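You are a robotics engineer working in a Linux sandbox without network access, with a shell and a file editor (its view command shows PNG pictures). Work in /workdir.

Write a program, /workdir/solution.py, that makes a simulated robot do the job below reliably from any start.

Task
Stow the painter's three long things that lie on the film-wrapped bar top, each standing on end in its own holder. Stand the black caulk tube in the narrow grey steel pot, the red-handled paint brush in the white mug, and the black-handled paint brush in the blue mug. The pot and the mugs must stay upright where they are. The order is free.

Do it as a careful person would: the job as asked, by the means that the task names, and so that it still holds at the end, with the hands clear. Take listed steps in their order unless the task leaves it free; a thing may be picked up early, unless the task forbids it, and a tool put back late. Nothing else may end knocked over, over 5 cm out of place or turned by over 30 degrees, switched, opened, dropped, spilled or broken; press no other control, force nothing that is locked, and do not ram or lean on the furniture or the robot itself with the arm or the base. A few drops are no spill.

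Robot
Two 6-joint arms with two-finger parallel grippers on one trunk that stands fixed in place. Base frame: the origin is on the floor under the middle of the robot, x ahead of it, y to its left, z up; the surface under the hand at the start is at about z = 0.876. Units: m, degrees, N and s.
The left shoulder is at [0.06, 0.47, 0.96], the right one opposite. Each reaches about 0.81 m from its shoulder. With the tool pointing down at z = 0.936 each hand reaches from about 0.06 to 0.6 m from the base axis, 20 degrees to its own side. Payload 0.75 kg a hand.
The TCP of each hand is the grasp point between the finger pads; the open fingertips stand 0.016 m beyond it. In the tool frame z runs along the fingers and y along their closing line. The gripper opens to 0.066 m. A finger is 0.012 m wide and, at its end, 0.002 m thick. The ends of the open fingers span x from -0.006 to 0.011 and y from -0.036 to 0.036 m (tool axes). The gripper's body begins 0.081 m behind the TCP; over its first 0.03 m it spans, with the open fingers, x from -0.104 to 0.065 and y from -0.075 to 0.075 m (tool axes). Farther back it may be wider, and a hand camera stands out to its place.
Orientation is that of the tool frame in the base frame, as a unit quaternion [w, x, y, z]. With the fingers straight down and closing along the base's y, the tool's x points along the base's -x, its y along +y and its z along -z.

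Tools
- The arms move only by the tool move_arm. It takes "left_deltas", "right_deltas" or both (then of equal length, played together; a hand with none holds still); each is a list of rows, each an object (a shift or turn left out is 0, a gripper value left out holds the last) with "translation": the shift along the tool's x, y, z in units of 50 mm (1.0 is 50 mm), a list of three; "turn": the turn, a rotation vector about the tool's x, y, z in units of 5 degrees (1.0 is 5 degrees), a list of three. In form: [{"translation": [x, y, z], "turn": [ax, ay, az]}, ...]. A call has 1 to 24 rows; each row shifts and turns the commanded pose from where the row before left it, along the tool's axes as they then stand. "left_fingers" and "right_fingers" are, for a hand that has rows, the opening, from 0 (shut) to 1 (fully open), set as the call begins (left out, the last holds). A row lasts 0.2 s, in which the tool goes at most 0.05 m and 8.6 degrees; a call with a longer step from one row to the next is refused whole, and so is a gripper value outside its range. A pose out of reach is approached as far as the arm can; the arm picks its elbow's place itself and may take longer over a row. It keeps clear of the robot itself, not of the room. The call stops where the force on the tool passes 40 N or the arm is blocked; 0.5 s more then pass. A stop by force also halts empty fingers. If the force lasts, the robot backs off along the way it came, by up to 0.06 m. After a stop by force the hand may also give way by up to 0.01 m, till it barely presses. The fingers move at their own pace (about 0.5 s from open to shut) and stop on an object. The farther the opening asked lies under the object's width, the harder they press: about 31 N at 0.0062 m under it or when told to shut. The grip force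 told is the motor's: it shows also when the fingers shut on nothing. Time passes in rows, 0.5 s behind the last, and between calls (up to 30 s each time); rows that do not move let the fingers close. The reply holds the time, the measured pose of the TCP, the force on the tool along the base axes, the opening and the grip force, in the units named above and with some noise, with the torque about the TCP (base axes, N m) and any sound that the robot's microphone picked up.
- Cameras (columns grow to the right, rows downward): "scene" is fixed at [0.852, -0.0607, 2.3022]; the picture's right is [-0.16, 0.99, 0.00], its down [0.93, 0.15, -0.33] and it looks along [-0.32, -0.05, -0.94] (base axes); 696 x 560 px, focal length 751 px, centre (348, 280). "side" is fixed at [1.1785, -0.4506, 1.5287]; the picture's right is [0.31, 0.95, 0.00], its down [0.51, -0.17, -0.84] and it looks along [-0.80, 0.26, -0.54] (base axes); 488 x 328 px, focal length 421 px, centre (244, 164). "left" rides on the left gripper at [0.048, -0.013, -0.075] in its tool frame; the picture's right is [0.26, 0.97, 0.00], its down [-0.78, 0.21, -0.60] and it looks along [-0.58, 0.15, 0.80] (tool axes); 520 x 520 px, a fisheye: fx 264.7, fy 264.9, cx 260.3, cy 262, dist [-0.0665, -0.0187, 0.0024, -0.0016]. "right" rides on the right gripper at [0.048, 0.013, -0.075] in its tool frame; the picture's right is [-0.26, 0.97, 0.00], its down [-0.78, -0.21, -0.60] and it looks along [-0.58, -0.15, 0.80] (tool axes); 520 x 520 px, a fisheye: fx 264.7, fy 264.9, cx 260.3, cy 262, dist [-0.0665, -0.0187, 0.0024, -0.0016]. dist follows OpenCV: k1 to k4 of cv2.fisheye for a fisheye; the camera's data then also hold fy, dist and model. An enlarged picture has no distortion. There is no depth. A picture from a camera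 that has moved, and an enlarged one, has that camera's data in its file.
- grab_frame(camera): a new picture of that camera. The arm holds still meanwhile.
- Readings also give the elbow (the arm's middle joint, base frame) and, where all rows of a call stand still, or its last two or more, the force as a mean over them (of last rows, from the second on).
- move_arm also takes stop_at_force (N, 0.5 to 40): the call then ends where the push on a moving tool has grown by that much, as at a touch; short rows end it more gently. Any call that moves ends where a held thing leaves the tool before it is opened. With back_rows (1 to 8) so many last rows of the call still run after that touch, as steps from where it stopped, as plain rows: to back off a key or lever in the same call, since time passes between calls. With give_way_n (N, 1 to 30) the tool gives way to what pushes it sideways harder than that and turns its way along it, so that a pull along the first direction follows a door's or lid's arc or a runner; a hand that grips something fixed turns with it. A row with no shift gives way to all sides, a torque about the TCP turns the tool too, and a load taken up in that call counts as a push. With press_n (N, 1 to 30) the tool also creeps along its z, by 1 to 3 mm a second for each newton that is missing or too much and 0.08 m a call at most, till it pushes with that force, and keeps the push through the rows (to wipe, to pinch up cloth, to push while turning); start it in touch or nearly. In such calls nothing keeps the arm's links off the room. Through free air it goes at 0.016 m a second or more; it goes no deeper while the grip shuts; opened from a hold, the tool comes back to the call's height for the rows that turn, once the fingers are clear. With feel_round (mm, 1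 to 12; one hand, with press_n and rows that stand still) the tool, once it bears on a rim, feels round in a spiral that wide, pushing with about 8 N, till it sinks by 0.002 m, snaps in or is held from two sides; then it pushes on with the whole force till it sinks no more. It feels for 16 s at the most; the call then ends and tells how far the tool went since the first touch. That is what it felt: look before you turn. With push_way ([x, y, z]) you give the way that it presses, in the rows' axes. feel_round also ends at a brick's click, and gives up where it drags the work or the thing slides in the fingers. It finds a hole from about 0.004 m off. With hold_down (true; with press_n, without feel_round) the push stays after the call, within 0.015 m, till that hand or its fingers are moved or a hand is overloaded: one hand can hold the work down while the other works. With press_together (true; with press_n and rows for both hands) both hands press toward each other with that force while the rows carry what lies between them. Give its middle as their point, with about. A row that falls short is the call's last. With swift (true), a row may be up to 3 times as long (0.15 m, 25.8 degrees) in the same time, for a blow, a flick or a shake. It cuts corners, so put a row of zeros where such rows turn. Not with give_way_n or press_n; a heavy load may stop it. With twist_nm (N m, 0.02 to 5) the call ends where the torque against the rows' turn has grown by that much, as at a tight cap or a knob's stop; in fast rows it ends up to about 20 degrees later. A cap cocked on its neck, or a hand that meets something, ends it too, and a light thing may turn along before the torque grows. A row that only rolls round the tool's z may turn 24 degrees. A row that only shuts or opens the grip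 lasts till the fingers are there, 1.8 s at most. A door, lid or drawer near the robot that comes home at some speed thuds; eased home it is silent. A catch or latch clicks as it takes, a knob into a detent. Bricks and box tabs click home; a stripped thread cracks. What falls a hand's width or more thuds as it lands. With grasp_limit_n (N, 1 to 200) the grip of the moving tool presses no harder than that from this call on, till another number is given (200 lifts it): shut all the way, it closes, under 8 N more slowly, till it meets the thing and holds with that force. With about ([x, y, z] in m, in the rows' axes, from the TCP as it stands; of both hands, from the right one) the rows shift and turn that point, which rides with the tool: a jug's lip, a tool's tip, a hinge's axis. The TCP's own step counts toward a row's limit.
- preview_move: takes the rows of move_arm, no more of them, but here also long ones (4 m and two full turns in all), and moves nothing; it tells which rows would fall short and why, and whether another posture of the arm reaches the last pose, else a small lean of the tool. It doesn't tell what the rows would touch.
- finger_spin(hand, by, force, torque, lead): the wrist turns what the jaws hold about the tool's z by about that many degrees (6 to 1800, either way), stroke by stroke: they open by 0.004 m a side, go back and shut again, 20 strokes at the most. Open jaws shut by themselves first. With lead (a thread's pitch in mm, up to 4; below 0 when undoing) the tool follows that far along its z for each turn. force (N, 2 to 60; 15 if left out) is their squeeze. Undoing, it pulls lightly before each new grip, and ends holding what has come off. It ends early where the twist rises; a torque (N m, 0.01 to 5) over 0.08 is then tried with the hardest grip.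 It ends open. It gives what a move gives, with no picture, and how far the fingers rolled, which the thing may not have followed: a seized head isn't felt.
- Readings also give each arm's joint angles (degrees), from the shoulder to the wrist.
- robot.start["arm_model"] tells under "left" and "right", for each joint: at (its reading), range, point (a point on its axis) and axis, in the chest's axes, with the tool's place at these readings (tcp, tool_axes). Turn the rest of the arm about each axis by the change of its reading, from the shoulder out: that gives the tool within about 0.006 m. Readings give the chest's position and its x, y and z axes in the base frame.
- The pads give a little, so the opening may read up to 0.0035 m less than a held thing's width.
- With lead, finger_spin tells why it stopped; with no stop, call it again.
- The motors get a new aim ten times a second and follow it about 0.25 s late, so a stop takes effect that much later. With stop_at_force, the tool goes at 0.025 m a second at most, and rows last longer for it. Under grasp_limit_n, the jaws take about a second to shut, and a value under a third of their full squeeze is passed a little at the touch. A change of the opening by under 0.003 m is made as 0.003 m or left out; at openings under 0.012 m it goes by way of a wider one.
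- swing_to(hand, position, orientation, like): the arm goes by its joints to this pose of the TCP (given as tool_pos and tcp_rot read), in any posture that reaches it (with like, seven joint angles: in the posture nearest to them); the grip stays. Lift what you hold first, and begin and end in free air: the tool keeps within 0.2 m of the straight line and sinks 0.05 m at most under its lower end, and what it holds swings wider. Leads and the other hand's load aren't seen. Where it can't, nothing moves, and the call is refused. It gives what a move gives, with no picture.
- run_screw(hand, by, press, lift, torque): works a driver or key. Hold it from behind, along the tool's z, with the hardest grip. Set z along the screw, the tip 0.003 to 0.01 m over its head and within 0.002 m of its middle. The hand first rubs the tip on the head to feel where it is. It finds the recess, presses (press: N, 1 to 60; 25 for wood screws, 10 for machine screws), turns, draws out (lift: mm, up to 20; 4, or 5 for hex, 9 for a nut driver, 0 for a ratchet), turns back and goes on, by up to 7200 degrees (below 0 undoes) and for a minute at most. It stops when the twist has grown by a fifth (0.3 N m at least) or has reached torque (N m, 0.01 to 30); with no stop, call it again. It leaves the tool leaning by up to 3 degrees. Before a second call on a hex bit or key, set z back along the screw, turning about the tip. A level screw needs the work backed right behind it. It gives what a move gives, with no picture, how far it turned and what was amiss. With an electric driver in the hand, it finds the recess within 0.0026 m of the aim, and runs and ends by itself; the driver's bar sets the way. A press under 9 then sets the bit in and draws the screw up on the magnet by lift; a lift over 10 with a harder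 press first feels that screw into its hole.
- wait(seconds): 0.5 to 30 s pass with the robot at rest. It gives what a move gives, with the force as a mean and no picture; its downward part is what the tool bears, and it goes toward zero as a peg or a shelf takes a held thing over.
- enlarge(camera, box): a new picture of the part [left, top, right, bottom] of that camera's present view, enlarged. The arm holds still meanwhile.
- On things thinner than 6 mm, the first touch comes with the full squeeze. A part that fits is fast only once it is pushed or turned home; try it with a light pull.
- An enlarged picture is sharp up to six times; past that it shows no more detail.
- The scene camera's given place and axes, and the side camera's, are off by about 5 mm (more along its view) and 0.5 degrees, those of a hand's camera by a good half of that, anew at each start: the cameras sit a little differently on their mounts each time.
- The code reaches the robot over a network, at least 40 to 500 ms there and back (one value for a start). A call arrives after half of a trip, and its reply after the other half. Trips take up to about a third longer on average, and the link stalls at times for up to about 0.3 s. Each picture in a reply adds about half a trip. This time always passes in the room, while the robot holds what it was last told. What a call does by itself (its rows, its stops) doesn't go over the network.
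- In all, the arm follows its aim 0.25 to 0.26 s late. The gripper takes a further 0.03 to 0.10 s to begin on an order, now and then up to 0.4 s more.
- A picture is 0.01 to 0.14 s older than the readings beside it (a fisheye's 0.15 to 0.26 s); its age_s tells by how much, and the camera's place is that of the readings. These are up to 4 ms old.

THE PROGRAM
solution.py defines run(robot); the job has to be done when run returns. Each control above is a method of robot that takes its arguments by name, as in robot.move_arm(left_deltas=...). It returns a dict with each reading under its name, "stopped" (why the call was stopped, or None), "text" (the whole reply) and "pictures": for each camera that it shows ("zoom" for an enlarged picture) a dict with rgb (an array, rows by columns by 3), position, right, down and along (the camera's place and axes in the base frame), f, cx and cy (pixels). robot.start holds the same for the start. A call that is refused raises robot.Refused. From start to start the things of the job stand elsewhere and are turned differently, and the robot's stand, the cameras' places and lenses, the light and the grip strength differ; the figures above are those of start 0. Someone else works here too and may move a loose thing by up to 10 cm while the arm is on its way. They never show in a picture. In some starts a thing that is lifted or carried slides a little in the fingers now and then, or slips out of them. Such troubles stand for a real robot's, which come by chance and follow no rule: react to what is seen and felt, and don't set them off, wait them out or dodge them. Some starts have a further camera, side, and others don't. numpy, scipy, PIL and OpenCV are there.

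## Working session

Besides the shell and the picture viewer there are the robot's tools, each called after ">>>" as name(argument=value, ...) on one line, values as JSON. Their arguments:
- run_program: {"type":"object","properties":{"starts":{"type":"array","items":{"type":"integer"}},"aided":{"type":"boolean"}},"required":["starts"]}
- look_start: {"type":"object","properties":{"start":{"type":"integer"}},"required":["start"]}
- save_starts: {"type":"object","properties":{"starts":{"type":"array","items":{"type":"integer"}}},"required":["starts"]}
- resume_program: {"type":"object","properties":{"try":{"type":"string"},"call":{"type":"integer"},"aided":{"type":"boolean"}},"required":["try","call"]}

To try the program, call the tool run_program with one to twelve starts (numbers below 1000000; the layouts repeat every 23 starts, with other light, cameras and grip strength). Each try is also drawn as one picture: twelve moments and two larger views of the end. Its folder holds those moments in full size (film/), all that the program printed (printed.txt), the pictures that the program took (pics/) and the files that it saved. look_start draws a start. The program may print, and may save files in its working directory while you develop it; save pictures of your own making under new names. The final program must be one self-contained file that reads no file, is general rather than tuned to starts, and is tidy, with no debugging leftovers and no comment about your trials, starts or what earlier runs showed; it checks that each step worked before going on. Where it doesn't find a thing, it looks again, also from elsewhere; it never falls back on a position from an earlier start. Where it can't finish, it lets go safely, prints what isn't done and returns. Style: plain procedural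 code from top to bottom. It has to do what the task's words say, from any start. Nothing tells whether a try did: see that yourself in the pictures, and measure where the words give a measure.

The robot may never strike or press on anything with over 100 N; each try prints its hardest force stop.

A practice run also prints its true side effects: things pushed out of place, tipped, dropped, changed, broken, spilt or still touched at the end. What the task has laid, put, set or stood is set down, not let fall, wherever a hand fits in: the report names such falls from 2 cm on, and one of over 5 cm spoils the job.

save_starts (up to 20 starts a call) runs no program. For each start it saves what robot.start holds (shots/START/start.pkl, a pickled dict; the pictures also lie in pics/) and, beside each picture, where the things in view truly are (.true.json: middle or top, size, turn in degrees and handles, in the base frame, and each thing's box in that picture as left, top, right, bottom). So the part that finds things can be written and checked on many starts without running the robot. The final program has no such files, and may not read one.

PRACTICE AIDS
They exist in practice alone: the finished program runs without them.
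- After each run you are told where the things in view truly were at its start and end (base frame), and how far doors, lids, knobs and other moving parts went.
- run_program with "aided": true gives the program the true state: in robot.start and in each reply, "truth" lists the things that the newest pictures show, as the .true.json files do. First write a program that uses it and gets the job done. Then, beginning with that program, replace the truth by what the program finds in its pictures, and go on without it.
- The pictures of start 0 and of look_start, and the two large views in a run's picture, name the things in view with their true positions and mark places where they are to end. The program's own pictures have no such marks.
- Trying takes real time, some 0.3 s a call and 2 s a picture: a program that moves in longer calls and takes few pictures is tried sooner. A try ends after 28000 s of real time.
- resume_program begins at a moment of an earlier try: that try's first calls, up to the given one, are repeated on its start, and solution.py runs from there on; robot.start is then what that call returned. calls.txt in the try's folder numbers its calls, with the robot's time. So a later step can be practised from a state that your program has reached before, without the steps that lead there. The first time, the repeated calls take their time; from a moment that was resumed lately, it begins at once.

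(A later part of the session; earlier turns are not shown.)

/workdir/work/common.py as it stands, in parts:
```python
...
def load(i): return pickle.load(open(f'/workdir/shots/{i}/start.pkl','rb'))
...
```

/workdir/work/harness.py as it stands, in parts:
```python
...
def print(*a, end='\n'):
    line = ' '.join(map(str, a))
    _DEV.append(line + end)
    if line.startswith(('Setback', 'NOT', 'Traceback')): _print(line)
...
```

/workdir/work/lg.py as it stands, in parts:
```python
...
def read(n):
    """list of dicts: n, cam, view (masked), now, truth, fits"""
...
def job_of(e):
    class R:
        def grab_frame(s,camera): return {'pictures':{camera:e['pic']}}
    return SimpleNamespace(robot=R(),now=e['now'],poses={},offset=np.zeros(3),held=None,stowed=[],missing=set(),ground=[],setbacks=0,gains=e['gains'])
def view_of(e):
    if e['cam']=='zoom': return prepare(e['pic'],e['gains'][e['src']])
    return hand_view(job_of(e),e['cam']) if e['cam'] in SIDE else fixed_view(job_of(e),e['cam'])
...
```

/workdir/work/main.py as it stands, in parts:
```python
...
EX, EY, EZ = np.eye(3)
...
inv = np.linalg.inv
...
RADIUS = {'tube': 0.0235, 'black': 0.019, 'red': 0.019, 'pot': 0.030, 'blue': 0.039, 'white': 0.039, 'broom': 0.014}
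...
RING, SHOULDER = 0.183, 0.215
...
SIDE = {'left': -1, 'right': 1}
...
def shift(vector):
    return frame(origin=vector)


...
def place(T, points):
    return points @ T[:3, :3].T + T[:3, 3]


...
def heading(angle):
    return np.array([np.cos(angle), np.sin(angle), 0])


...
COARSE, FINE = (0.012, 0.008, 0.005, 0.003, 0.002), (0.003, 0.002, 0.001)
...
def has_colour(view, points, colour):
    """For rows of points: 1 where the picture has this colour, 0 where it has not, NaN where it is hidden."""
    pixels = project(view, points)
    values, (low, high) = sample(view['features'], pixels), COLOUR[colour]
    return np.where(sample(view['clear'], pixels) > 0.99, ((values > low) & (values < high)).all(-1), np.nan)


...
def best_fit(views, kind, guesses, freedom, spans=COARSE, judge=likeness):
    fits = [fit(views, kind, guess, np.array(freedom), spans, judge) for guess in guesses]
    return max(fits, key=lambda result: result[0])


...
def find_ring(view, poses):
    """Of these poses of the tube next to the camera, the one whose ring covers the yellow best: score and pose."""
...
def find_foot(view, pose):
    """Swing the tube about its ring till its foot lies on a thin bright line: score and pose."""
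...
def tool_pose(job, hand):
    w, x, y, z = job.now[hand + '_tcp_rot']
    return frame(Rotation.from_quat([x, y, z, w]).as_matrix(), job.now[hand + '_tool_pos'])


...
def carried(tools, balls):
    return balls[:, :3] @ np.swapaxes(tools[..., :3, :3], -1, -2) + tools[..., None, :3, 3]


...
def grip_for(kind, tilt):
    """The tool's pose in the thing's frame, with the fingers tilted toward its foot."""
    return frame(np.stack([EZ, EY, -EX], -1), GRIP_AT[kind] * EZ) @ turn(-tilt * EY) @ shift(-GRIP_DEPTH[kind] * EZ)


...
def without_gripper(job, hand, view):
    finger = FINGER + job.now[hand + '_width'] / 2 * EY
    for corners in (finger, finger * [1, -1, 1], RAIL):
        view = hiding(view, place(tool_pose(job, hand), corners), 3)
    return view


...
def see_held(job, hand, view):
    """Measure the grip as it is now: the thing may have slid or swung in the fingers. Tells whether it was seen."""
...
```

View /workdir/work/a.png

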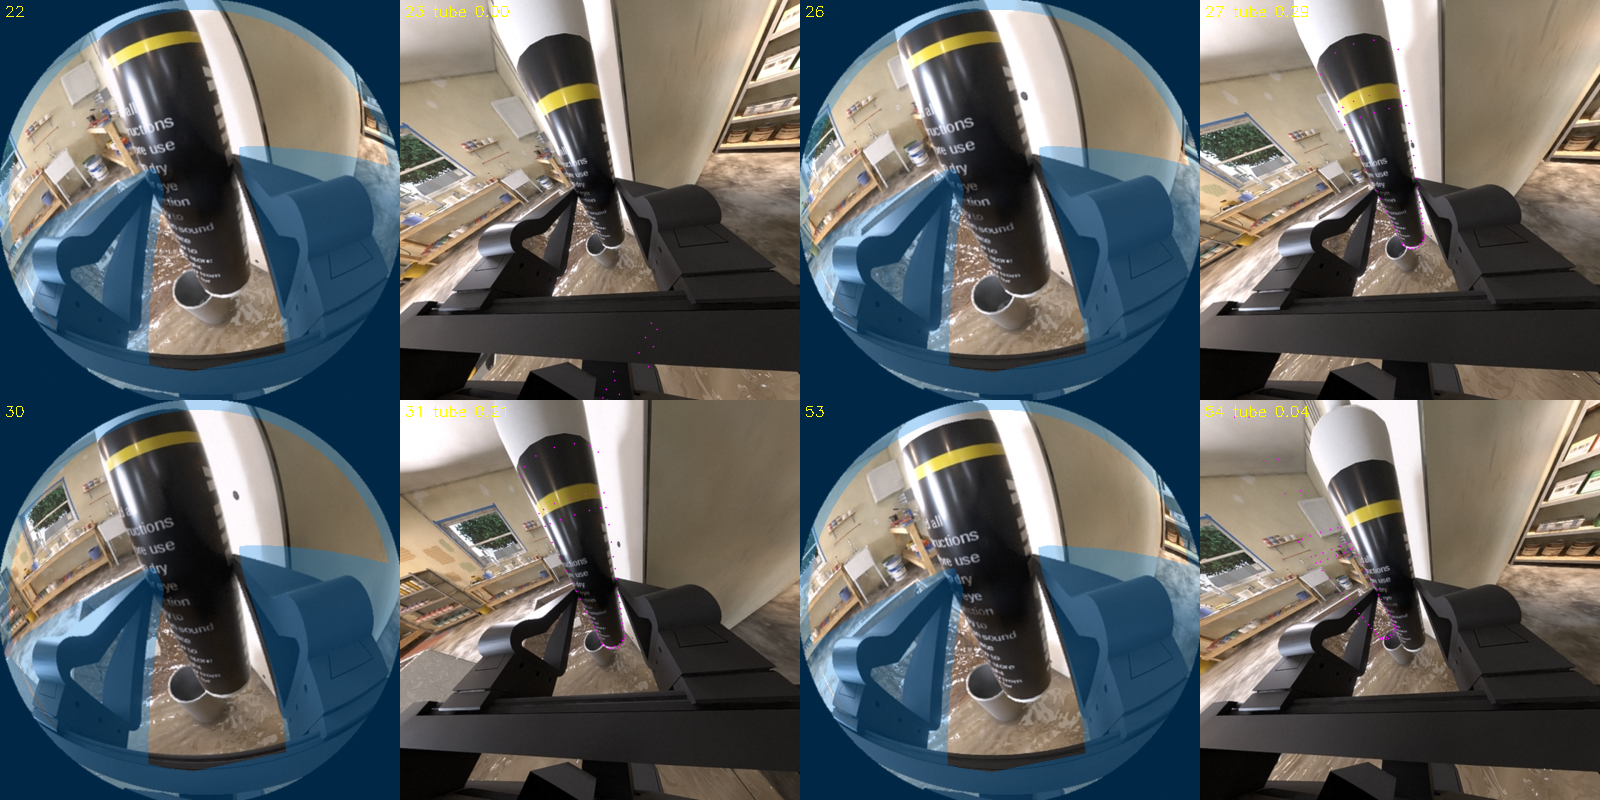

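```bash
cd /workdir/work; cat u3.py; cat ov.py; cat u2.py; OMP_NUM_THREADS=1 timeout 500 python3 u3.py 2>&1 | tail -60 | cut -c1-200
```

```text
import pickle,numpy as np,glob,sys
from main import *
names={'latex caulk tube':'tube','sash brush':'red','paint brush':'black'}
tot={'tube':0,'red':0,'black':0}
for d in sorted(glob.glob('/workdir/runs/02[1578]_start*/log.pkl')+glob.glob('/workdir/runs/018_start*/log.pkl')+glob.glob('/workdir/runs/029_start*/log.pkl')):
    L=[e for e in pickle.load(open(d,'rb')) if e[0]=='call']; now={}; held=None; out=[]
    for e in L:
        now={**now,**e[4]}
        if e[2]!='move_arm': continue
        T={names[t['name']]:t for t in e[4].get('truth') or [] if t['name'] in names and 'centre' in t}
        h='left' if 'left_deltas' in e[3] else 'right'; tool=tool_pose(SimpleNamespace(now=now),h)
        if e[3].get(h+'_fingers')==0:
            if not T: continue
            k=min(T,key=lambda k:np.linalg.norm(T[k]['centre']-tool[:3,3])); held=(k,h); rel=place(inv(tool),np.array(T[k]['centre'])); t0=now['time_s']; n0=e[1]; tot[k]+=1; continue
        if h+'_fingers' in e[3]: held=None
        if held and held[1]==h:
            k=held[0]
            if now[h+'_width']<0.006: out.append('%s DROP +%d t%.0f z%.0f toolz %.1f'%(k,e[1]-n0,now['time_s']-t0,tool[2,3]*1000,tool[2,2])); held=None; continue
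            if k in T:
                r=place(inv(tool),np.array(T[k]['centre']))
                if np.linalg.norm((r-rel)[[0,2]])>(0.006 if len(e[3][h+'_deltas'])<9 else 0.011): out.append('%s +%d t%.0f dx%.0f dz%.0f'%(k,e[1]-n0,now['time_s']-t0,*(r-rel)[[0,2]]*1000))
                rel=r
    if out: print(d.split('/')[3],' | '.join(out)[:330])
print(tot)
from main import *
def overlay(v,items,scale=3,box=None,edges=False,span=0.003):
    im=cv2.resize(v['rgb'],None,fx=scale,fy=scale,interpolation=cv2.INTER_CUBIC)
    if 'clear' in v:
        m=cv2.resize(v['clear'],None,fx=scale,fy=scale,interpolation=cv2.INTER_NEAREST)<0.5
        im[m]=(im[m]*0.7+np.array([0,40,70])).astype(np.uint8)
    allp=[]
    for kind,pose,*c in items:
        _,at,n,_=drawn(v,kind,pose,lambda X:project(v,X))
        for a in at: cv2.circle(im,tuple(np.rint((a+0.5)*scale-0.5).astype(int).clip(-9999,9999).tolist()),2,c[0] if c else (0,255,0),-1)
        allp.append(at)
    if box=='auto':
        p=np.vstack(allp); c=(p.min(0)+p.max(0))/2; h=max((p.max(0)-p.min(0)).max()/2*1.2,20)
        M=np.array([[1,0,-(c[0]-h)*scale],[0,1,-(c[1]-h)*scale]]); im=cv2.warpAffine(im,M,(int(2*h*scale),)*2)
    return im
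def sheet(ims,cols,size,path,labels=None):
    ims=[cv2.resize(i,(size,size),interpolation=cv2.INTER_AREA) for i in ims]
    if labels:
        for i,l in zip(ims,labels): cv2.putText(i,str(l),(4,16),0,0.5,(255,255,0),1)
    while len(ims)%cols: ims.append(ims[0]*0)
    cv2.imwrite(path,np.vstack([np.hstack(ims[k:k+cols]) for k in range(0,len(ims),cols)])[...,::-1])
from lg import *
def pose_of(now,h):
    return tool_pose(SimpleNamespace(now=now),h)
def seqs(run):
    L=pickle.load(open(rundir(run)+'/log.pkl','rb')); now={}; grip=None; out=[]; cur=[]; on=False
    for i,e in enumerate(L):
        if e[0]=='held' and e[1]=='tube' and e[2]>0:
            h='right' if now['right_width']<0.06 else 'left'; grip=inv(e[3])@pose_of(now,h); on=True
        if e[0]!='call': continue
        prev=now; now={**now,**e[4]}
        if not on: continue
        if e[2]=='move_arm' and h+'_deltas' in e[3]:
            if h+'_fingers' in e[3]: on=False; out.append(cur); cur=[]; continue
            T=pose_of(prev,h); G=T.copy()
            for r in e[3][h+'_deltas']: G=G@shift(np.array(r['translation'])*0.05)@turn(np.radians(np.array(r.get('turn',[0,0,0]))*5))
            N=pose_of(now,h); tip=inv(grip)[:3,3]
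            cur.append((e[1],(place(G,tip)-place(T,tip))*1000,(place(N,tip)-place(T,tip))*1000,(place(G,tip)-place(N,tip))*1000,np.degrees(np.linalg.norm(difference(N,G)[1])),now[h+'_force'],place(N,tip)[2]*1000,np.array(now[h+'_joint angles'])))
        elif e[2]=='enlarge' and cur: out.append(cur); cur=[]
    return out
if __name__=='__main__':
  for run in sys.argv[2:]:
    S=seqs(run); print(run,[len(s) for s in S],'max aside',[round(max([np.hypot(*m[3][:2]) for m in s[1:]] or [0]),1) for s in S])
    if sys.argv[1]=='v':
        for s in S:
            for m in s: print('  #%d cmd %s got %s miss %s rot %.1f F %s z %.0f'%(m[0],np.round(m[1],1),np.round(m[2],1),np.round(m[3][:2],1),m[4],np.round(m[5]),m[6]), np.delete(m[7],2))
            print()
018_start101 black +4 t10 dx-11 dz3
018_start102 black DROP +1 t3 z938 toolz -1.0
018_start103 black +4 t10 dx-17 dz1 | black +5 t14 dx25 dz-4 | black +29 t56 dx-24 dz3 | black +30 t58 dx9 dz4 | black +5 t12 dx12 dz-2 | black +11 t18 dx6 dz-3 | black +12 t20 dx-17 dz9 | black +15 t
021_start112 tube DROP +4 t8 z1042 toolz -1.0 | tube +9 t17 dx-5 dz-4 | tube +42 t50 dx-6 dz-5 | black +1 t2 dx0 dz12 | black DROP +2 t5 z969 toolz -1.0 | red DROP +1 t3 z930 toolz -1.0 | red DROP +1 
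021_start21 tube +4 t10 dx8 dz-14 | black DROP +1 t3 z945 toolz -1.0 | red DROP +4 t7 z1057 toolz -0.9
021_start22 tube +40 t43 dx-6 dz1
021_start3 tube DROP +2 t5 z961 toolz -1.0 | tube +4 t11 dx-6 dz10 | black +4 t12 dx-15 dz-7 | black +5 t15 dx15 dz-1 | red DROP +2 t5 z963 toolz -1.0 | red +5 t14 dx6 dz0
021_start5 tube +4 t10 dx5 dz-11 | black +5 t14 dx15 dz1
025_start108 red DROP +4 t8 z1035 toolz -0.9
025_start112 tube DROP +2 t4 z979 toolz -1.0 | red DROP +1 t3 z937 toolz -1.0 | red +4 t10 dx-1 dz11
025_start113 tube +4 t10 dx3 dz-17 | black DROP +1 t3 z947 toolz -1.0 | black DROP +2 t4 z967 toolz -1.0 | black +3 t10 dx12 dz9 | black +8 t17 dx-2 dz-11 | red +4 t10 dx14 dz-2 | black DROP +4 t7 z98
025_start114 black DROP +4 t7 z985 toolz -0.9
025_start116 black +4 t11 dx13 dz9 | red +4 t12 dx16 dz5 | red +9 t20 dx6 dz-6
025_start118 tube +4 t10 dx-6 dz10 | black +4 t10 dx-15 dz-7 | black +5 t13 dx16 dz-1 | red +4 t10 dx-9 dz-7 | red +5 t12 dx9 dz1
025_start119 black +5 t13 dx-13 dz-1
025_start21 tube +4 t10 dx7 dz-16 | black +4 t10 dx13 dz7 | red +4 t10 dx14 dz-1
027_start200 red +5 t17 dx-12 dz-1
028_start154 tube DROP +4 t8 z1058 toolz -0.9
028_start156 tube +1 t3 dx2 dz20 | tube +25 t38 dx-7 dz1 | tube DROP +72 t102 z1083 toolz -0.7 | tube +54 t79 dx-8 dz3 | tube +55 t80 dx8 dz-2
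028_start200 tube DROP +4 t9 z1047 toolz -1.0
{'tube': 48, 'red': 33, 'black': 44}
```

```bash
cd /workdir/work; cat > hs.py <<'EOF'
# dataset of see_held(tube) pairs
from lg import *
import os
out=[]
for d in sorted(glob.glob('/workdir/runs/02[1-9]_start*/log.pkl')):
    name=d.split('/')[3]; run='%d:%s'%(int(name[:3]),name.split('start')[1])
    E=read(run)
    for a,b in zip(E,E[1:]):
        if a['cam'] in SIDE and b['cam']=='zoom' and len(b['fits'])==1 and b['fits'][0][0]=='held' and b['fits'][0][1]=='tube':
            enc=lambda e:dict(e,pic=dict(e['pic'],rgb=cv2.imencode('.png',e['pic']['rgb'])[1]))
            out.append((run,enc(a),enc(b)))
pickle.dump(out,open('held.pkl','wb')); print(len(out))
EOF
OMP_NUM_THREADS=1 python3 hs.py
```

```text
no gains FileNotFoundError(2, 'No such file or directory')
no gains FileNotFoundError(2, 'No such file or directory')
60
```

```bash
cd /workdir/work; cat > hs2.py <<'EOF'
from lg import *
D=pickle.load(open('held.pkl','rb'))
dec=lambda e:dict(e,pic=dict(e['pic'],rgb=cv2.imdecode(e['pic']['rgb'],1)))
def views(a,b):
    a,b=dec(a),dec(b); return view_of(a), without_gripper(job_of(b),a['cam'],view_of(b)), tool_pose(job_of(a),a['cam'])
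def desc(g): return '%5.1f %5.1f %5.1f t%5.1f'%(*g[:3,3]*1000,np.degrees(np.arcsin(-g[2,2])))
def ring2(view, poses):
    eye=place(inv(poses[len(poses)//2]),view['position'])
    bow = RADIUS['tube'] * np.array([heading(a) for a in np.linspace(-1.1, 1.1, 15)])
    yellow = [np.nansum(has_colour(view, carried(poses, bow + (RING + z) * EZ), 'yellow'), -1) / len(bow)
              for z in (-0.0024, 0.0024, -0.0041, 0.0041, -0.007, 0.007)]
    scores = (yellow[0] + yellow[1] - sum(yellow[2:]) / 2) / 2
    return scores.max(), poses[scores.argmax()]
if __name__=='__main__':
  for run,a,b in D[int(sys.argv[1])::int(sys.argv[2])]:
    view,close,tool=views(a,b); old=inv(b['fits'][0][3])@tool; res=[]
    for depth in (0,0.01,0.02):
        swung=[tool@shift(depth*EZ)@inv(grip_for('tube',t)) for t in np.radians(np.arange(-25,41))]
        ring,pose=find_ring(view,np.array([p@shift(s*EZ) for p in swung for s in np.arange(-0.06,0.03,0.0007)]))
        g0=inv(pose)@tool
        foot,pose=find_foot(close,pose)
        sc,pose=best_fit([view,close],'tube',[pose],(0.003,0.003,0.003,0.02,0.02,0),FINE[1:]*2,judge=edge_match)
        res.append('r%.2f t%3.0f f%.2f e%.2f %s'%(ring,np.degrees(np.arcsin(-g0[2,2])),foot,sc,desc(inv(pose)@tool)))
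    print('%-7s %3d'%(run,a['n']),' | '.join(res),flush=True)
EOF
(OMP_NUM_THREADS=1 python3 hs2.py 0 2 > o1.txt & OMP_NUM_THREADS=1 python3 hs2.py 1 2 > o2.txt; wait); cat o1.txt o2.txt | sort
```

```text
21:112   46 r0.79 t 15 f0.65 e0.40 -11.4  -0.0 118.6 t  7.8 | r0.71 t 23 f0.63 e0.38 -12.2  -0.1 113.1 t  7.7 | r0.65 t 29 f0.32 e0.13   3.5  -2.8 110.3 t 16.9
21:112   50 r0.67 t 21 f0.64 e0.47 -19.7  -0.9 122.0 t  9.8 | r0.65 t 30 f0.34 e0.17  -7.0  -4.2 114.5 t 16.6 | r0.62 t 36 f0.17 e0.09  -3.5  -5.1 112.1 t 19.5
21:21    25 r0.85 t 10 f0.95 e0.54  -2.5   2.4 117.5 t  8.9 | r0.77 t 15 f0.90 e0.53  -1.6   2.3 117.5 t  8.4 | r0.67 t 24 f0.87 e0.43  -0.7   1.9 113.5 t  7.5
21:21    30 r0.85 t  9 f0.82 e0.55  -2.4   2.7 117.4 t  9.0 | r0.79 t 17 f0.77 e0.56  -2.2   2.7 117.4 t  8.9 | r0.77 t 12 f0.72 e0.41   7.3   1.4 115.0 t  3.4
21:22    23 r0.79 t  7 f0.92 e0.54   5.2  -0.1 118.4 t 11.4 | r0.83 t 15 f0.88 e0.54   5.3  -0.1 118.4 t 11.3 | r0.73 t 23 f0.88 e0.55   4.8  -0.1 118.2 t 11.6
21:3     44 r0.69 t 11 f0.86 e0.56   1.4  -0.8 116.8 t 13.3 | r0.67 t 19 f0.84 e0.56   1.4  -0.8 116.8 t 13.3 | r0.65 t 26 f0.82 e0.56   1.4  -0.8 116.8 t 13.4
21:5     23 r0.77 t 11 f0.75 e0.49  -2.8   2.6 118.9 t  9.1 | r0.69 t 19 f0.74 e0.49  -3.0   2.6 118.9 t  9.2 | r0.63 t 25 f0.72 e0.41  -1.7   2.3 114.4 t  8.0
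21:6     25 r0.81 t 12 f0.64 e0.54  -5.3   1.3 117.8 t  9.8 | r0.73 t 22 f0.65 e0.54  -6.3   1.5 117.7 t 10.4 | r0.71 t 17 f0.58 e0.44   3.6  -0.1 116.0 t  4.8
21:8     25 r0.62 t 13 f0.91 e0.57  -2.2  -2.8 118.0 t 10.5 | r0.67 t  7 f0.82 e0.50   5.8  -2.6 116.2 t  6.0 | r0.65 t 16 f0.81 e0.49   5.1  -1.7 116.4 t  6.4
21:9    176 r0.73 t 17 f0.76 e0.54  -0.4  -0.5 115.4 t 17.7 | r0.65 t 24 f0.79 e0.54  -0.4  -0.5 115.4 t 17.7 | r0.63 t 25 f0.74 e0.47   3.7  -1.1 112.4 t 15.2
21:9    181 r0.77 t 15 f0.88 e0.57   0.2   0.0 115.7 t 17.5 | r0.69 t 22 f0.88 e0.57   0.2   0.0 115.7 t 17.5 | r0.63 t 24 f0.82 e0.54   4.3  -1.0 115.8 t 15.4
25:108   24 r0.58 t  8 f0.87 e0.54   0.2  -1.8 118.6 t 11.3 | r0.63 t  9 f0.82 e0.49   5.0  -1.3 119.4 t  8.9 | r0.62 t 17 f0.80 e0.49   6.3  -2.8 117.7 t  8.1
25:112   44 r0.77 t  1 f0.83 e0.57  -3.3  -0.3 117.3 t -0.0 | r0.79 t 11 f0.82 e0.53  -4.4   0.1 115.7 t  0.4 | r0.77 t 14 f0.77 e0.51   0.1  -0.8 113.7 t -2.5
25:112   61 r0.73 t  2 f0.88 e0.56  -3.6  -1.2 122.8 t -0.2 | r0.67 t  9 f0.88 e0.56  -3.2  -1.2 122.6 t -0.4 | r0.65 t 19 f0.49 e0.26  11.1   2.3 118.7 t 12.7
25:113   34 r0.92 t 16 f0.90 e0.54  -8.2   1.1 121.3 t 10.9 | r0.81 t 21 f0.85 e0.37  -6.3   0.8 118.0 t  9.6 | r0.77 t 29 f0.14 e0.11   4.2  -0.8 114.6 t 16.5
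25:114   25 r0.69 t 11 f0.91 e0.62  -0.3  -2.2 117.3 t 10.5 | r0.65 t 13 f0.87 e0.59   2.7  -2.7 117.6 t  9.0 | r0.63 t 14 f0.85 e0.51   7.1  -2.2 115.4 t  6.2
25:115   25 r0.62 t 15 f0.86 e0.54  -3.2  -2.8 116.9 t 14.4 | r0.63 t 11 f0.82 e0.43   5.4  -2.1 116.3 t  9.7 | r0.60 t 19 f0.82 e0.43   5.2  -2.2 116.3 t  9.8
25:116   36 r0.65 t  2 f0.81 e0.59   1.2   0.3 117.6 t  5.3 | r0.69 t  7 f0.79 e0.53   4.2  -0.0 117.1 t  3.6 | r0.62 t 15 f0.77 e0.59   2.2   0.8 117.4 t  4.7
25:117   25 r0.62 t 11 f0.72 e0.54  -0.8  -2.6 118.0 t 11.6 | r0.62 t 10 f0.73 e0.49   2.5  -1.9 118.6 t  9.8 | r0.62 t 18 f0.70 e0.51   3.2  -2.2 118.0 t  9.4
25:118   26 r0.85 t 14 f0.96 e0.57  -2.6  -0.1 119.1 t 13.7 | r0.77 t 22 f0.89 e0.57  -1.3   0.9 119.6 t 13.1 | r0.65 t 29 f0.85 e0.56  -0.9   0.8 119.4 t 12.9
25:119   24 r0.65 t  9 f0.76 e0.50  -0.2  -2.2 121.5 t 12.0 | r0.65 t 18 f0.73 e0.52  -2.8  -1.8 120.3 t 13.2 | r0.62 t 25 f0.69 e0.51  -1.2  -2.0 120.3 t 12.4
25:119   47 r0.69 t 11 f0.81 e0.55  -3.8  -2.3 120.2 t 13.6 | r0.65 t 17 f0.80 e0.52  -0.4  -3.3 120.7 t 12.0 | r0.58 t 24 f0.76 e0.49   1.0  -2.6 120.6 t 11.2
25:21    25 r0.85 t 10 f0.84 e0.50  -3.2   2.3 117.4 t  9.4 | r0.75 t 17 f0.84 e0.50  -1.0   1.8 117.5 t  8.3 | r0.67 t 24 f0.81 e0.47  -0.5   2.0 116.4 t  7.9
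25:21    44 r0.85 t 13 f0.78 e0.52  -3.8   2.2 118.3 t  8.6 | r0.73 t  8 f0.77 e0.41   3.2   1.8 116.9 t  4.7 | r0.75 t 15 f0.74 e0.40   3.9   1.8 116.4 t  4.2
25:6     27 r0.85 t 11 f0.65 e0.60  -1.9   1.5 118.6 t 10.7 | r0.81 t 19 f0.67 e0.60  -1.6   1.4 118.7 t 10.5 | r0.75 t 12 f0.58 e0.51  10.6  -0.3 116.7 t  3.7
25:9     28 r0.87 t 26 f0.71 e0.50  -5.9  -0.4 119.3 t 20.7 | r0.75 t 31 f0.70 e0.51  -5.7  -0.2 119.5 t 20.5 | r0.71 t 34 f0.68 e0.47  -2.9  -0.3 121.0 t 19.2
27:200   23 r0.77 t 10 f0.87 e0.54  -1.3   3.5 117.8 t 12.0 | r0.71 t 18 f0.81 e0.54  -0.7   3.4 117.8 t 11.7 | r0.69 t 12 f0.77 e0.41   9.8   2.3 116.1 t  5.9
27:202   23 r0.62 t  6 f0.74 e0.58   3.2  -1.6 116.3 t  9.9 | r0.65 t 12 f0.69 e0.58   3.4  -1.6 116.3 t  9.8 | r0.62 t  7 f0.68 e0.45  13.0  -2.0 113.1 t  4.0
27:206   31 r0.79 t  1 f0.74 e0.55   4.4   3.8 116.9 t  3.6 | r0.75 t 10 f0.72 e0.55   4.8   3.5 116.8 t  3.3 | r0.69 t 19 f0.71 e0.53   4.6   3.1 116.8 t  3.4
27:209   26 r0.85 t 11 f0.62 e0.55  -0.5   3.3 117.7 t 12.0 | r0.85 t 19 f0.63 e0.55  -0.5   3.3 117.7 t 12.0 | r0.75 t 12 f0.63 e0.42  10.3   1.9 116.2 t  5.9
28:154   74 r1.00 t 24 f0.72 e0.44  -0.1   0.6 118.9 t 23.7 | r0.92 t 32 f0.74 e0.44  -0.1   0.6 118.8 t 23.7 | r0.73 t 38 f0.76 e0.33  -0.2   0.6 114.2 t 23.4
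28:154   88 r0.96 t 26 f0.73 e0.42  -0.2   0.7 121.9 t 24.2 | r0.92 t 34 f0.74 e0.41  -0.3   0.7 121.8 t 24.3 | r0.75 t 39 f0.73 e0.33  -0.1   0.9 119.0 t 24.0
28:154  117 r0.75 t 27 f0.70 e0.39  -0.2   0.2 133.0 t 25.7 | r0.62 t 35 f0.73 e0.39  -0.3   0.2 133.0 t 25.7 | r0.50 t 31 f0.68 e0.26  11.7   0.1 146.8 t 21.6
28:156   22 r0.69 t-19 f0.37 e0.22   3.9  -1.9 118.3 t-16.1 | r0.77 t-13 f0.71 e0.58  29.1   4.9 113.4 t -2.0 | r0.81 t -7 f0.71 e0.63  28.4   4.9 113.1 t -1.7
28:156   26 r0.75 t-13 f0.68 e0.40  22.1   3.8 119.7 t  3.3 | r0.73 t-15 f0.66 e0.48  29.5   5.3 118.2 t -0.8 | r0.77 t -9 f0.64 e0.62  28.7   5.3 113.2 t -1.5
28:156   30 r0.81 t-11 f0.60 e0.37  21.6   4.1 120.9 t  3.5 | r0.81 t -4 f0.59 e0.54  24.2   5.1 115.6 t  1.2 | r0.75 t -4 f0.60 e0.57  26.0   5.3 114.6 t -0.0
28:156   53 r0.69 t-18 f0.30 e0.31   3.2   3.4 125.9 t-14.2 | r0.73 t-14 f0.65 e0.50  29.2   4.7 127.0 t -1.2 | r0.77 t -5 f0.63 e0.67  25.8   4.6 121.2 t -0.8
28:156   57 r0.73 t-11 f0.61 e0.51  21.8   3.7 123.3 t  1.4 | r0.77 t-10 f0.59 e0.65  25.8   5.2 121.0 t -1.0 | r0.83 t-11 f0.60 e0.61  29.4   5.3 119.8 t -3.1
28:156   87 r0.73 t-15 f0.33 e0.43  22.8   4.4 124.9 t  1.2 | r0.73 t-13 f0.66 e0.48  28.6   5.0 126.7 t -1.1 | r0.79 t-12 f0.66 e0.48  31.9   4.8 122.4 t -3.7
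28:156  113 r0.67 t  0 f0.59 e0.59   0.4   5.9 121.9 t -6.5 | r0.73 t  6 f0.59 e0.40  -2.9   3.6 118.5 t -5.4 | r0.73 t 11 f0.55 e0.44  -0.3   5.1 117.6 t -7.0
28:156  154 r0.71 t -3 f0.65 e0.47  -2.9   3.0 129.3 t -6.9 | r0.79 t  6 f0.65 e0.41  -3.9   2.9 125.1 t -7.1 | r0.77 t 11 f0.52 e0.37  10.2   3.5 120.5 t -0.0
28:156  187 r0.71 t-13 f0.60 e0.59   0.3   5.0 128.4 t -8.1 | r0.75 t  7 f0.56 e0.37  -5.4   2.0 124.5 t -5.9 | r0.77 t  9 f0.45 e0.39  11.7   2.1 125.0 t  0.5
28:156  219 r0.73 t-17 f0.58 e0.35   9.2   2.1 127.0 t-12.0 | r0.71 t -4 f0.56 e0.39   3.6  -0.5 127.0 t -9.2 | r0.77 t  9 f0.49 e0.34   1.5  -0.6 121.2 t -9.2
28:156  280 r0.90 t  8 f0.58 e0.41   2.5   0.6 123.1 t  9.7 | r0.90 t 15 f0.55 e0.41   3.3   0.8 123.1 t  9.3 | r0.85 t 24 f0.55 e0.34   2.3   2.0 119.3 t  9.4
28:156  315 r0.85 t 11 f0.57 e0.40   2.3   2.0 122.7 t 13.2 | r0.88 t 15 f0.52 e0.39   6.3   1.4 123.3 t 11.1 | r0.88 t 25 f0.54 e0.42   5.1   4.9 122.7 t 11.8
28:156  341 r0.83 t 10 f0.55 e0.38   2.5   2.9 125.5 t 13.7 | r0.81 t 17 f0.54 e0.38   4.4   1.0 126.1 t 12.8 | r0.77 t 27 f0.58 e0.33   1.6   2.6 120.4 t 13.6
28:156  363 r0.75 t  9 f0.43 e0.38   2.5   0.9 129.8 t 14.1 | r0.69 t 28 f0.47 e0.40  -5.2   2.6 124.0 t 17.6 | r0.69 t 36 f0.43 e0.28   0.6   4.0 117.0 t 21.1
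28:156  405 r0.85 t 24 f0.62 e0.47  -2.5   5.0 123.9 t 16.9 | r0.88 t 25 f0.59 e0.43   0.9   4.8 125.8 t 15.4 | r0.75 t 27 f0.54 e0.41   4.7   4.6 127.0 t 13.6
28:156  470 r0.96 t  7 f0.56 e0.40   2.4   2.0 118.5 t 10.2 | r0.96 t 17 f0.56 e0.41   1.9   1.8 118.5 t 10.4 | r0.85 t 24 f0.56 e0.36   1.9   1.2 114.9 t 10.0
28:160   25 r0.73 t  8 f0.87 e0.51   2.8  -0.5 116.1 t 10.8 | r0.73 t 14 f0.85 e0.52   5.0   0.1 116.3 t  9.6 | r0.67 t 20 f0.85 e0.56   6.0  -0.1 116.1 t  9.1
28:163   28 r0.79 t  4 f0.80 e0.64  -1.9   2.4 117.6 t  2.4 | r0.79 t 10 f0.80 e0.62  -1.1   2.3 117.4 t  1.9 | r0.71 t 15 f0.75 e0.60   0.6   2.1 116.9 t  0.9
28:177   24 r0.98 t 21 f0.77 e0.46   1.6   0.6 118.5 t 22.4 | r0.90 t 29 f0.77 e0.45   1.5   0.5 118.5 t 22.4 | r0.81 t 36 f0.76 e0.35   1.6   0.7 114.7 t 22.1
28:179   25 r0.85 t 27 f0.52 e0.52  -7.8   1.3 124.7 t 17.9 | r0.75 t 34 f0.53 e0.40  -7.8   1.3 121.6 t 17.7 | r0.63 t 40 f0.25 e0.17  -1.9   4.4 117.3 t 24.6
28:179   47 r0.83 t 27 f0.60 e0.54  -8.1   1.7 124.6 t 18.0 | r0.75 t 33 f0.61 e0.42  -6.1   1.2 122.0 t 16.8 | r0.63 t 40 f0.24 e0.22  -2.6   5.2 116.6 t 24.4
28:183   24 r0.96 t 12 f0.93 e0.61   0.6  -1.1 122.4 t 13.7 | r0.88 t 24 f0.89 e0.62   0.4  -1.2 122.3 t 13.9 | r0.79 t 29 f0.84 e0.61   0.4  -1.1 122.3 t 13.9
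28:186   27 r0.77 t 10 f0.73 e0.55  -2.1   0.2 116.9 t 12.3 | r0.71 t 18 f0.71 e0.55  -2.0   0.2 116.9 t 12.3 | r0.65 t 25 f0.71 e0.47  -1.8   0.2 113.1 t 11.8
28:200   46 r0.65 t -3 f0.85 e0.47   6.7   0.1 117.6 t  3.1 | r0.69 t  6 f0.84 e0.48   6.9   0.0 117.5 t  2.9 | r0.65 t -1 f0.71 e0.47  17.0   1.7 111.5 t -3.6
28:202   22 r0.77 t -1 f0.76 e0.57   1.2  -1.4 116.2 t  0.2 | r0.81 t  3 f0.73 e0.57   2.2  -1.5 115.8 t -0.4 | r0.79 t 10 f0.70 e0.57   2.5  -1.3 115.5 t -0.6
28:206   30 r0.81 t 16 f0.85 e0.50  -6.7   3.3 118.4 t 10.9 | r0.71 t 12 f0.80 e0.38   1.9   2.4 117.6 t  6.4 | r0.71 t 20 f0.77 e0.38   1.9   2.4 117.5 t  6.3
28:209   26 r0.71 t  3 f0.74 e0.59  -0.6   3.3 117.0 t  2.3 | r0.71 t  6 f0.76 e0.57   2.4   3.0 116.2 t  0.6 | r0.67 t  7 f0.76 e0.50   5.2   2.7 114.5 t -1.3
```

```bash
cd /workdir/work; python3 - <<'EOF'
import pickle,numpy as np
for r,rng in (('028_start156',range(16,32)),('025_start113',range(20,36)),('021_start112',range(36,52))):
    L=[e for e in pickle.load(open('/workdir/runs/%s/log.pkl'%r,'rb')) if e[0]=='call']
    print(r)
    for e in L:
        if e[1] in rng and e[2]=='move_arm':
            h='left' if 'left_deltas' in e[3] else 'right'
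            print(' ',e[1],len(e[3][h+'_deltas']),e[4][h+'_width'],e[4][h+'_grasp_force'],e[4][h+'_tool_pos'],e[4]['time_s'],e[4]['text'][-120:].replace('\n',' ') if 'sound' in e[4]['text'] else '')
EOF
```

```text
028_start156
  16 3 0.066 0.2 [0.497, -0.1149, 0.9023] 33.5 
  17 4 0.0437 33.0 [0.497, -0.1144, 0.9018] 35.4 
  18 8 0.0462 33.0 [0.4851, -0.1273, 0.9282] 38.3 
  19 5 0.0462 33.5 [0.4856, -0.1264, 0.9629] 40.2 
  21 22 0.0462 33.0 [0.5788, -0.3247, 1.1419] 47.1 
  25 5 0.0462 33.7 [0.589, -0.3331, 1.1426] 52.0 
  29 4 0.0462 32.8 [0.5799, -0.3388, 1.1423] 56.8 
025_start113
  21 4 0.0659 0.1 [0.5055, -0.2192, 0.9377] 45.3 
  23 3 0.0659 0.2 [0.5058, -0.219, 0.9284] 47.0 
  24 3 0.0659 0.0 [0.5076, -0.2159, 0.9209] 48.2 
  25 3 0.0659 0.0 [0.5057, -0.2156, 0.9139] 49.5 
  26 3 0.0659 0.0 [0.5072, -0.2166, 0.9064] 50.7 
  27 2 0.0659 0.1 [0.5061, -0.2171, 0.901] 51.8 
  28 4 0.0443 25.6 [0.5063, -0.2172, 0.8997] 53.4 
  29 8 0.0435 22.9 [0.504, -0.2046, 0.9468] 55.7 
  30 3 0.0435 23.7 [0.5068, -0.2022, 0.9553] 57.0 
  32 19 0.0429 22.1 [0.5193, -0.3255, 1.1286] 63.0 
  33 2 0.0429 21.7 [0.5204, -0.3313, 1.1358] 64.1 
021_start112
  36 3 0.0655 0.0 [0.4878, -0.1992, 0.9215] 65.4 
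  37 3 0.0655 0.0 [0.488, -0.1992, 0.914] 66.7 
  38 3 0.0655 0.0 [0.4876, -0.1995, 0.9048] 68.0 
  39 2 0.0655 0.1 [0.488, -0.198, 0.8986] 69.2 
  40 4 0.0429 29.7 [0.4877, -0.1979, 0.8982] 70.9 
  41 8 0.0425 29.8 [0.4709, -0.2009, 0.9283] 73.2 
  42 5 0.0425 30.0 [0.4712, -0.1987, 0.9581] 74.9 
  44 19 0.0421 28.0 [0.4967, -0.3408, 1.1651] 81.3 
  45 3 0.0421 27.9 [0.5052, -0.3429, 1.1425] 82.6 
  49 8 0.041 24.1 [0.5134, -0.3485, 1.1386] 87.6 
```

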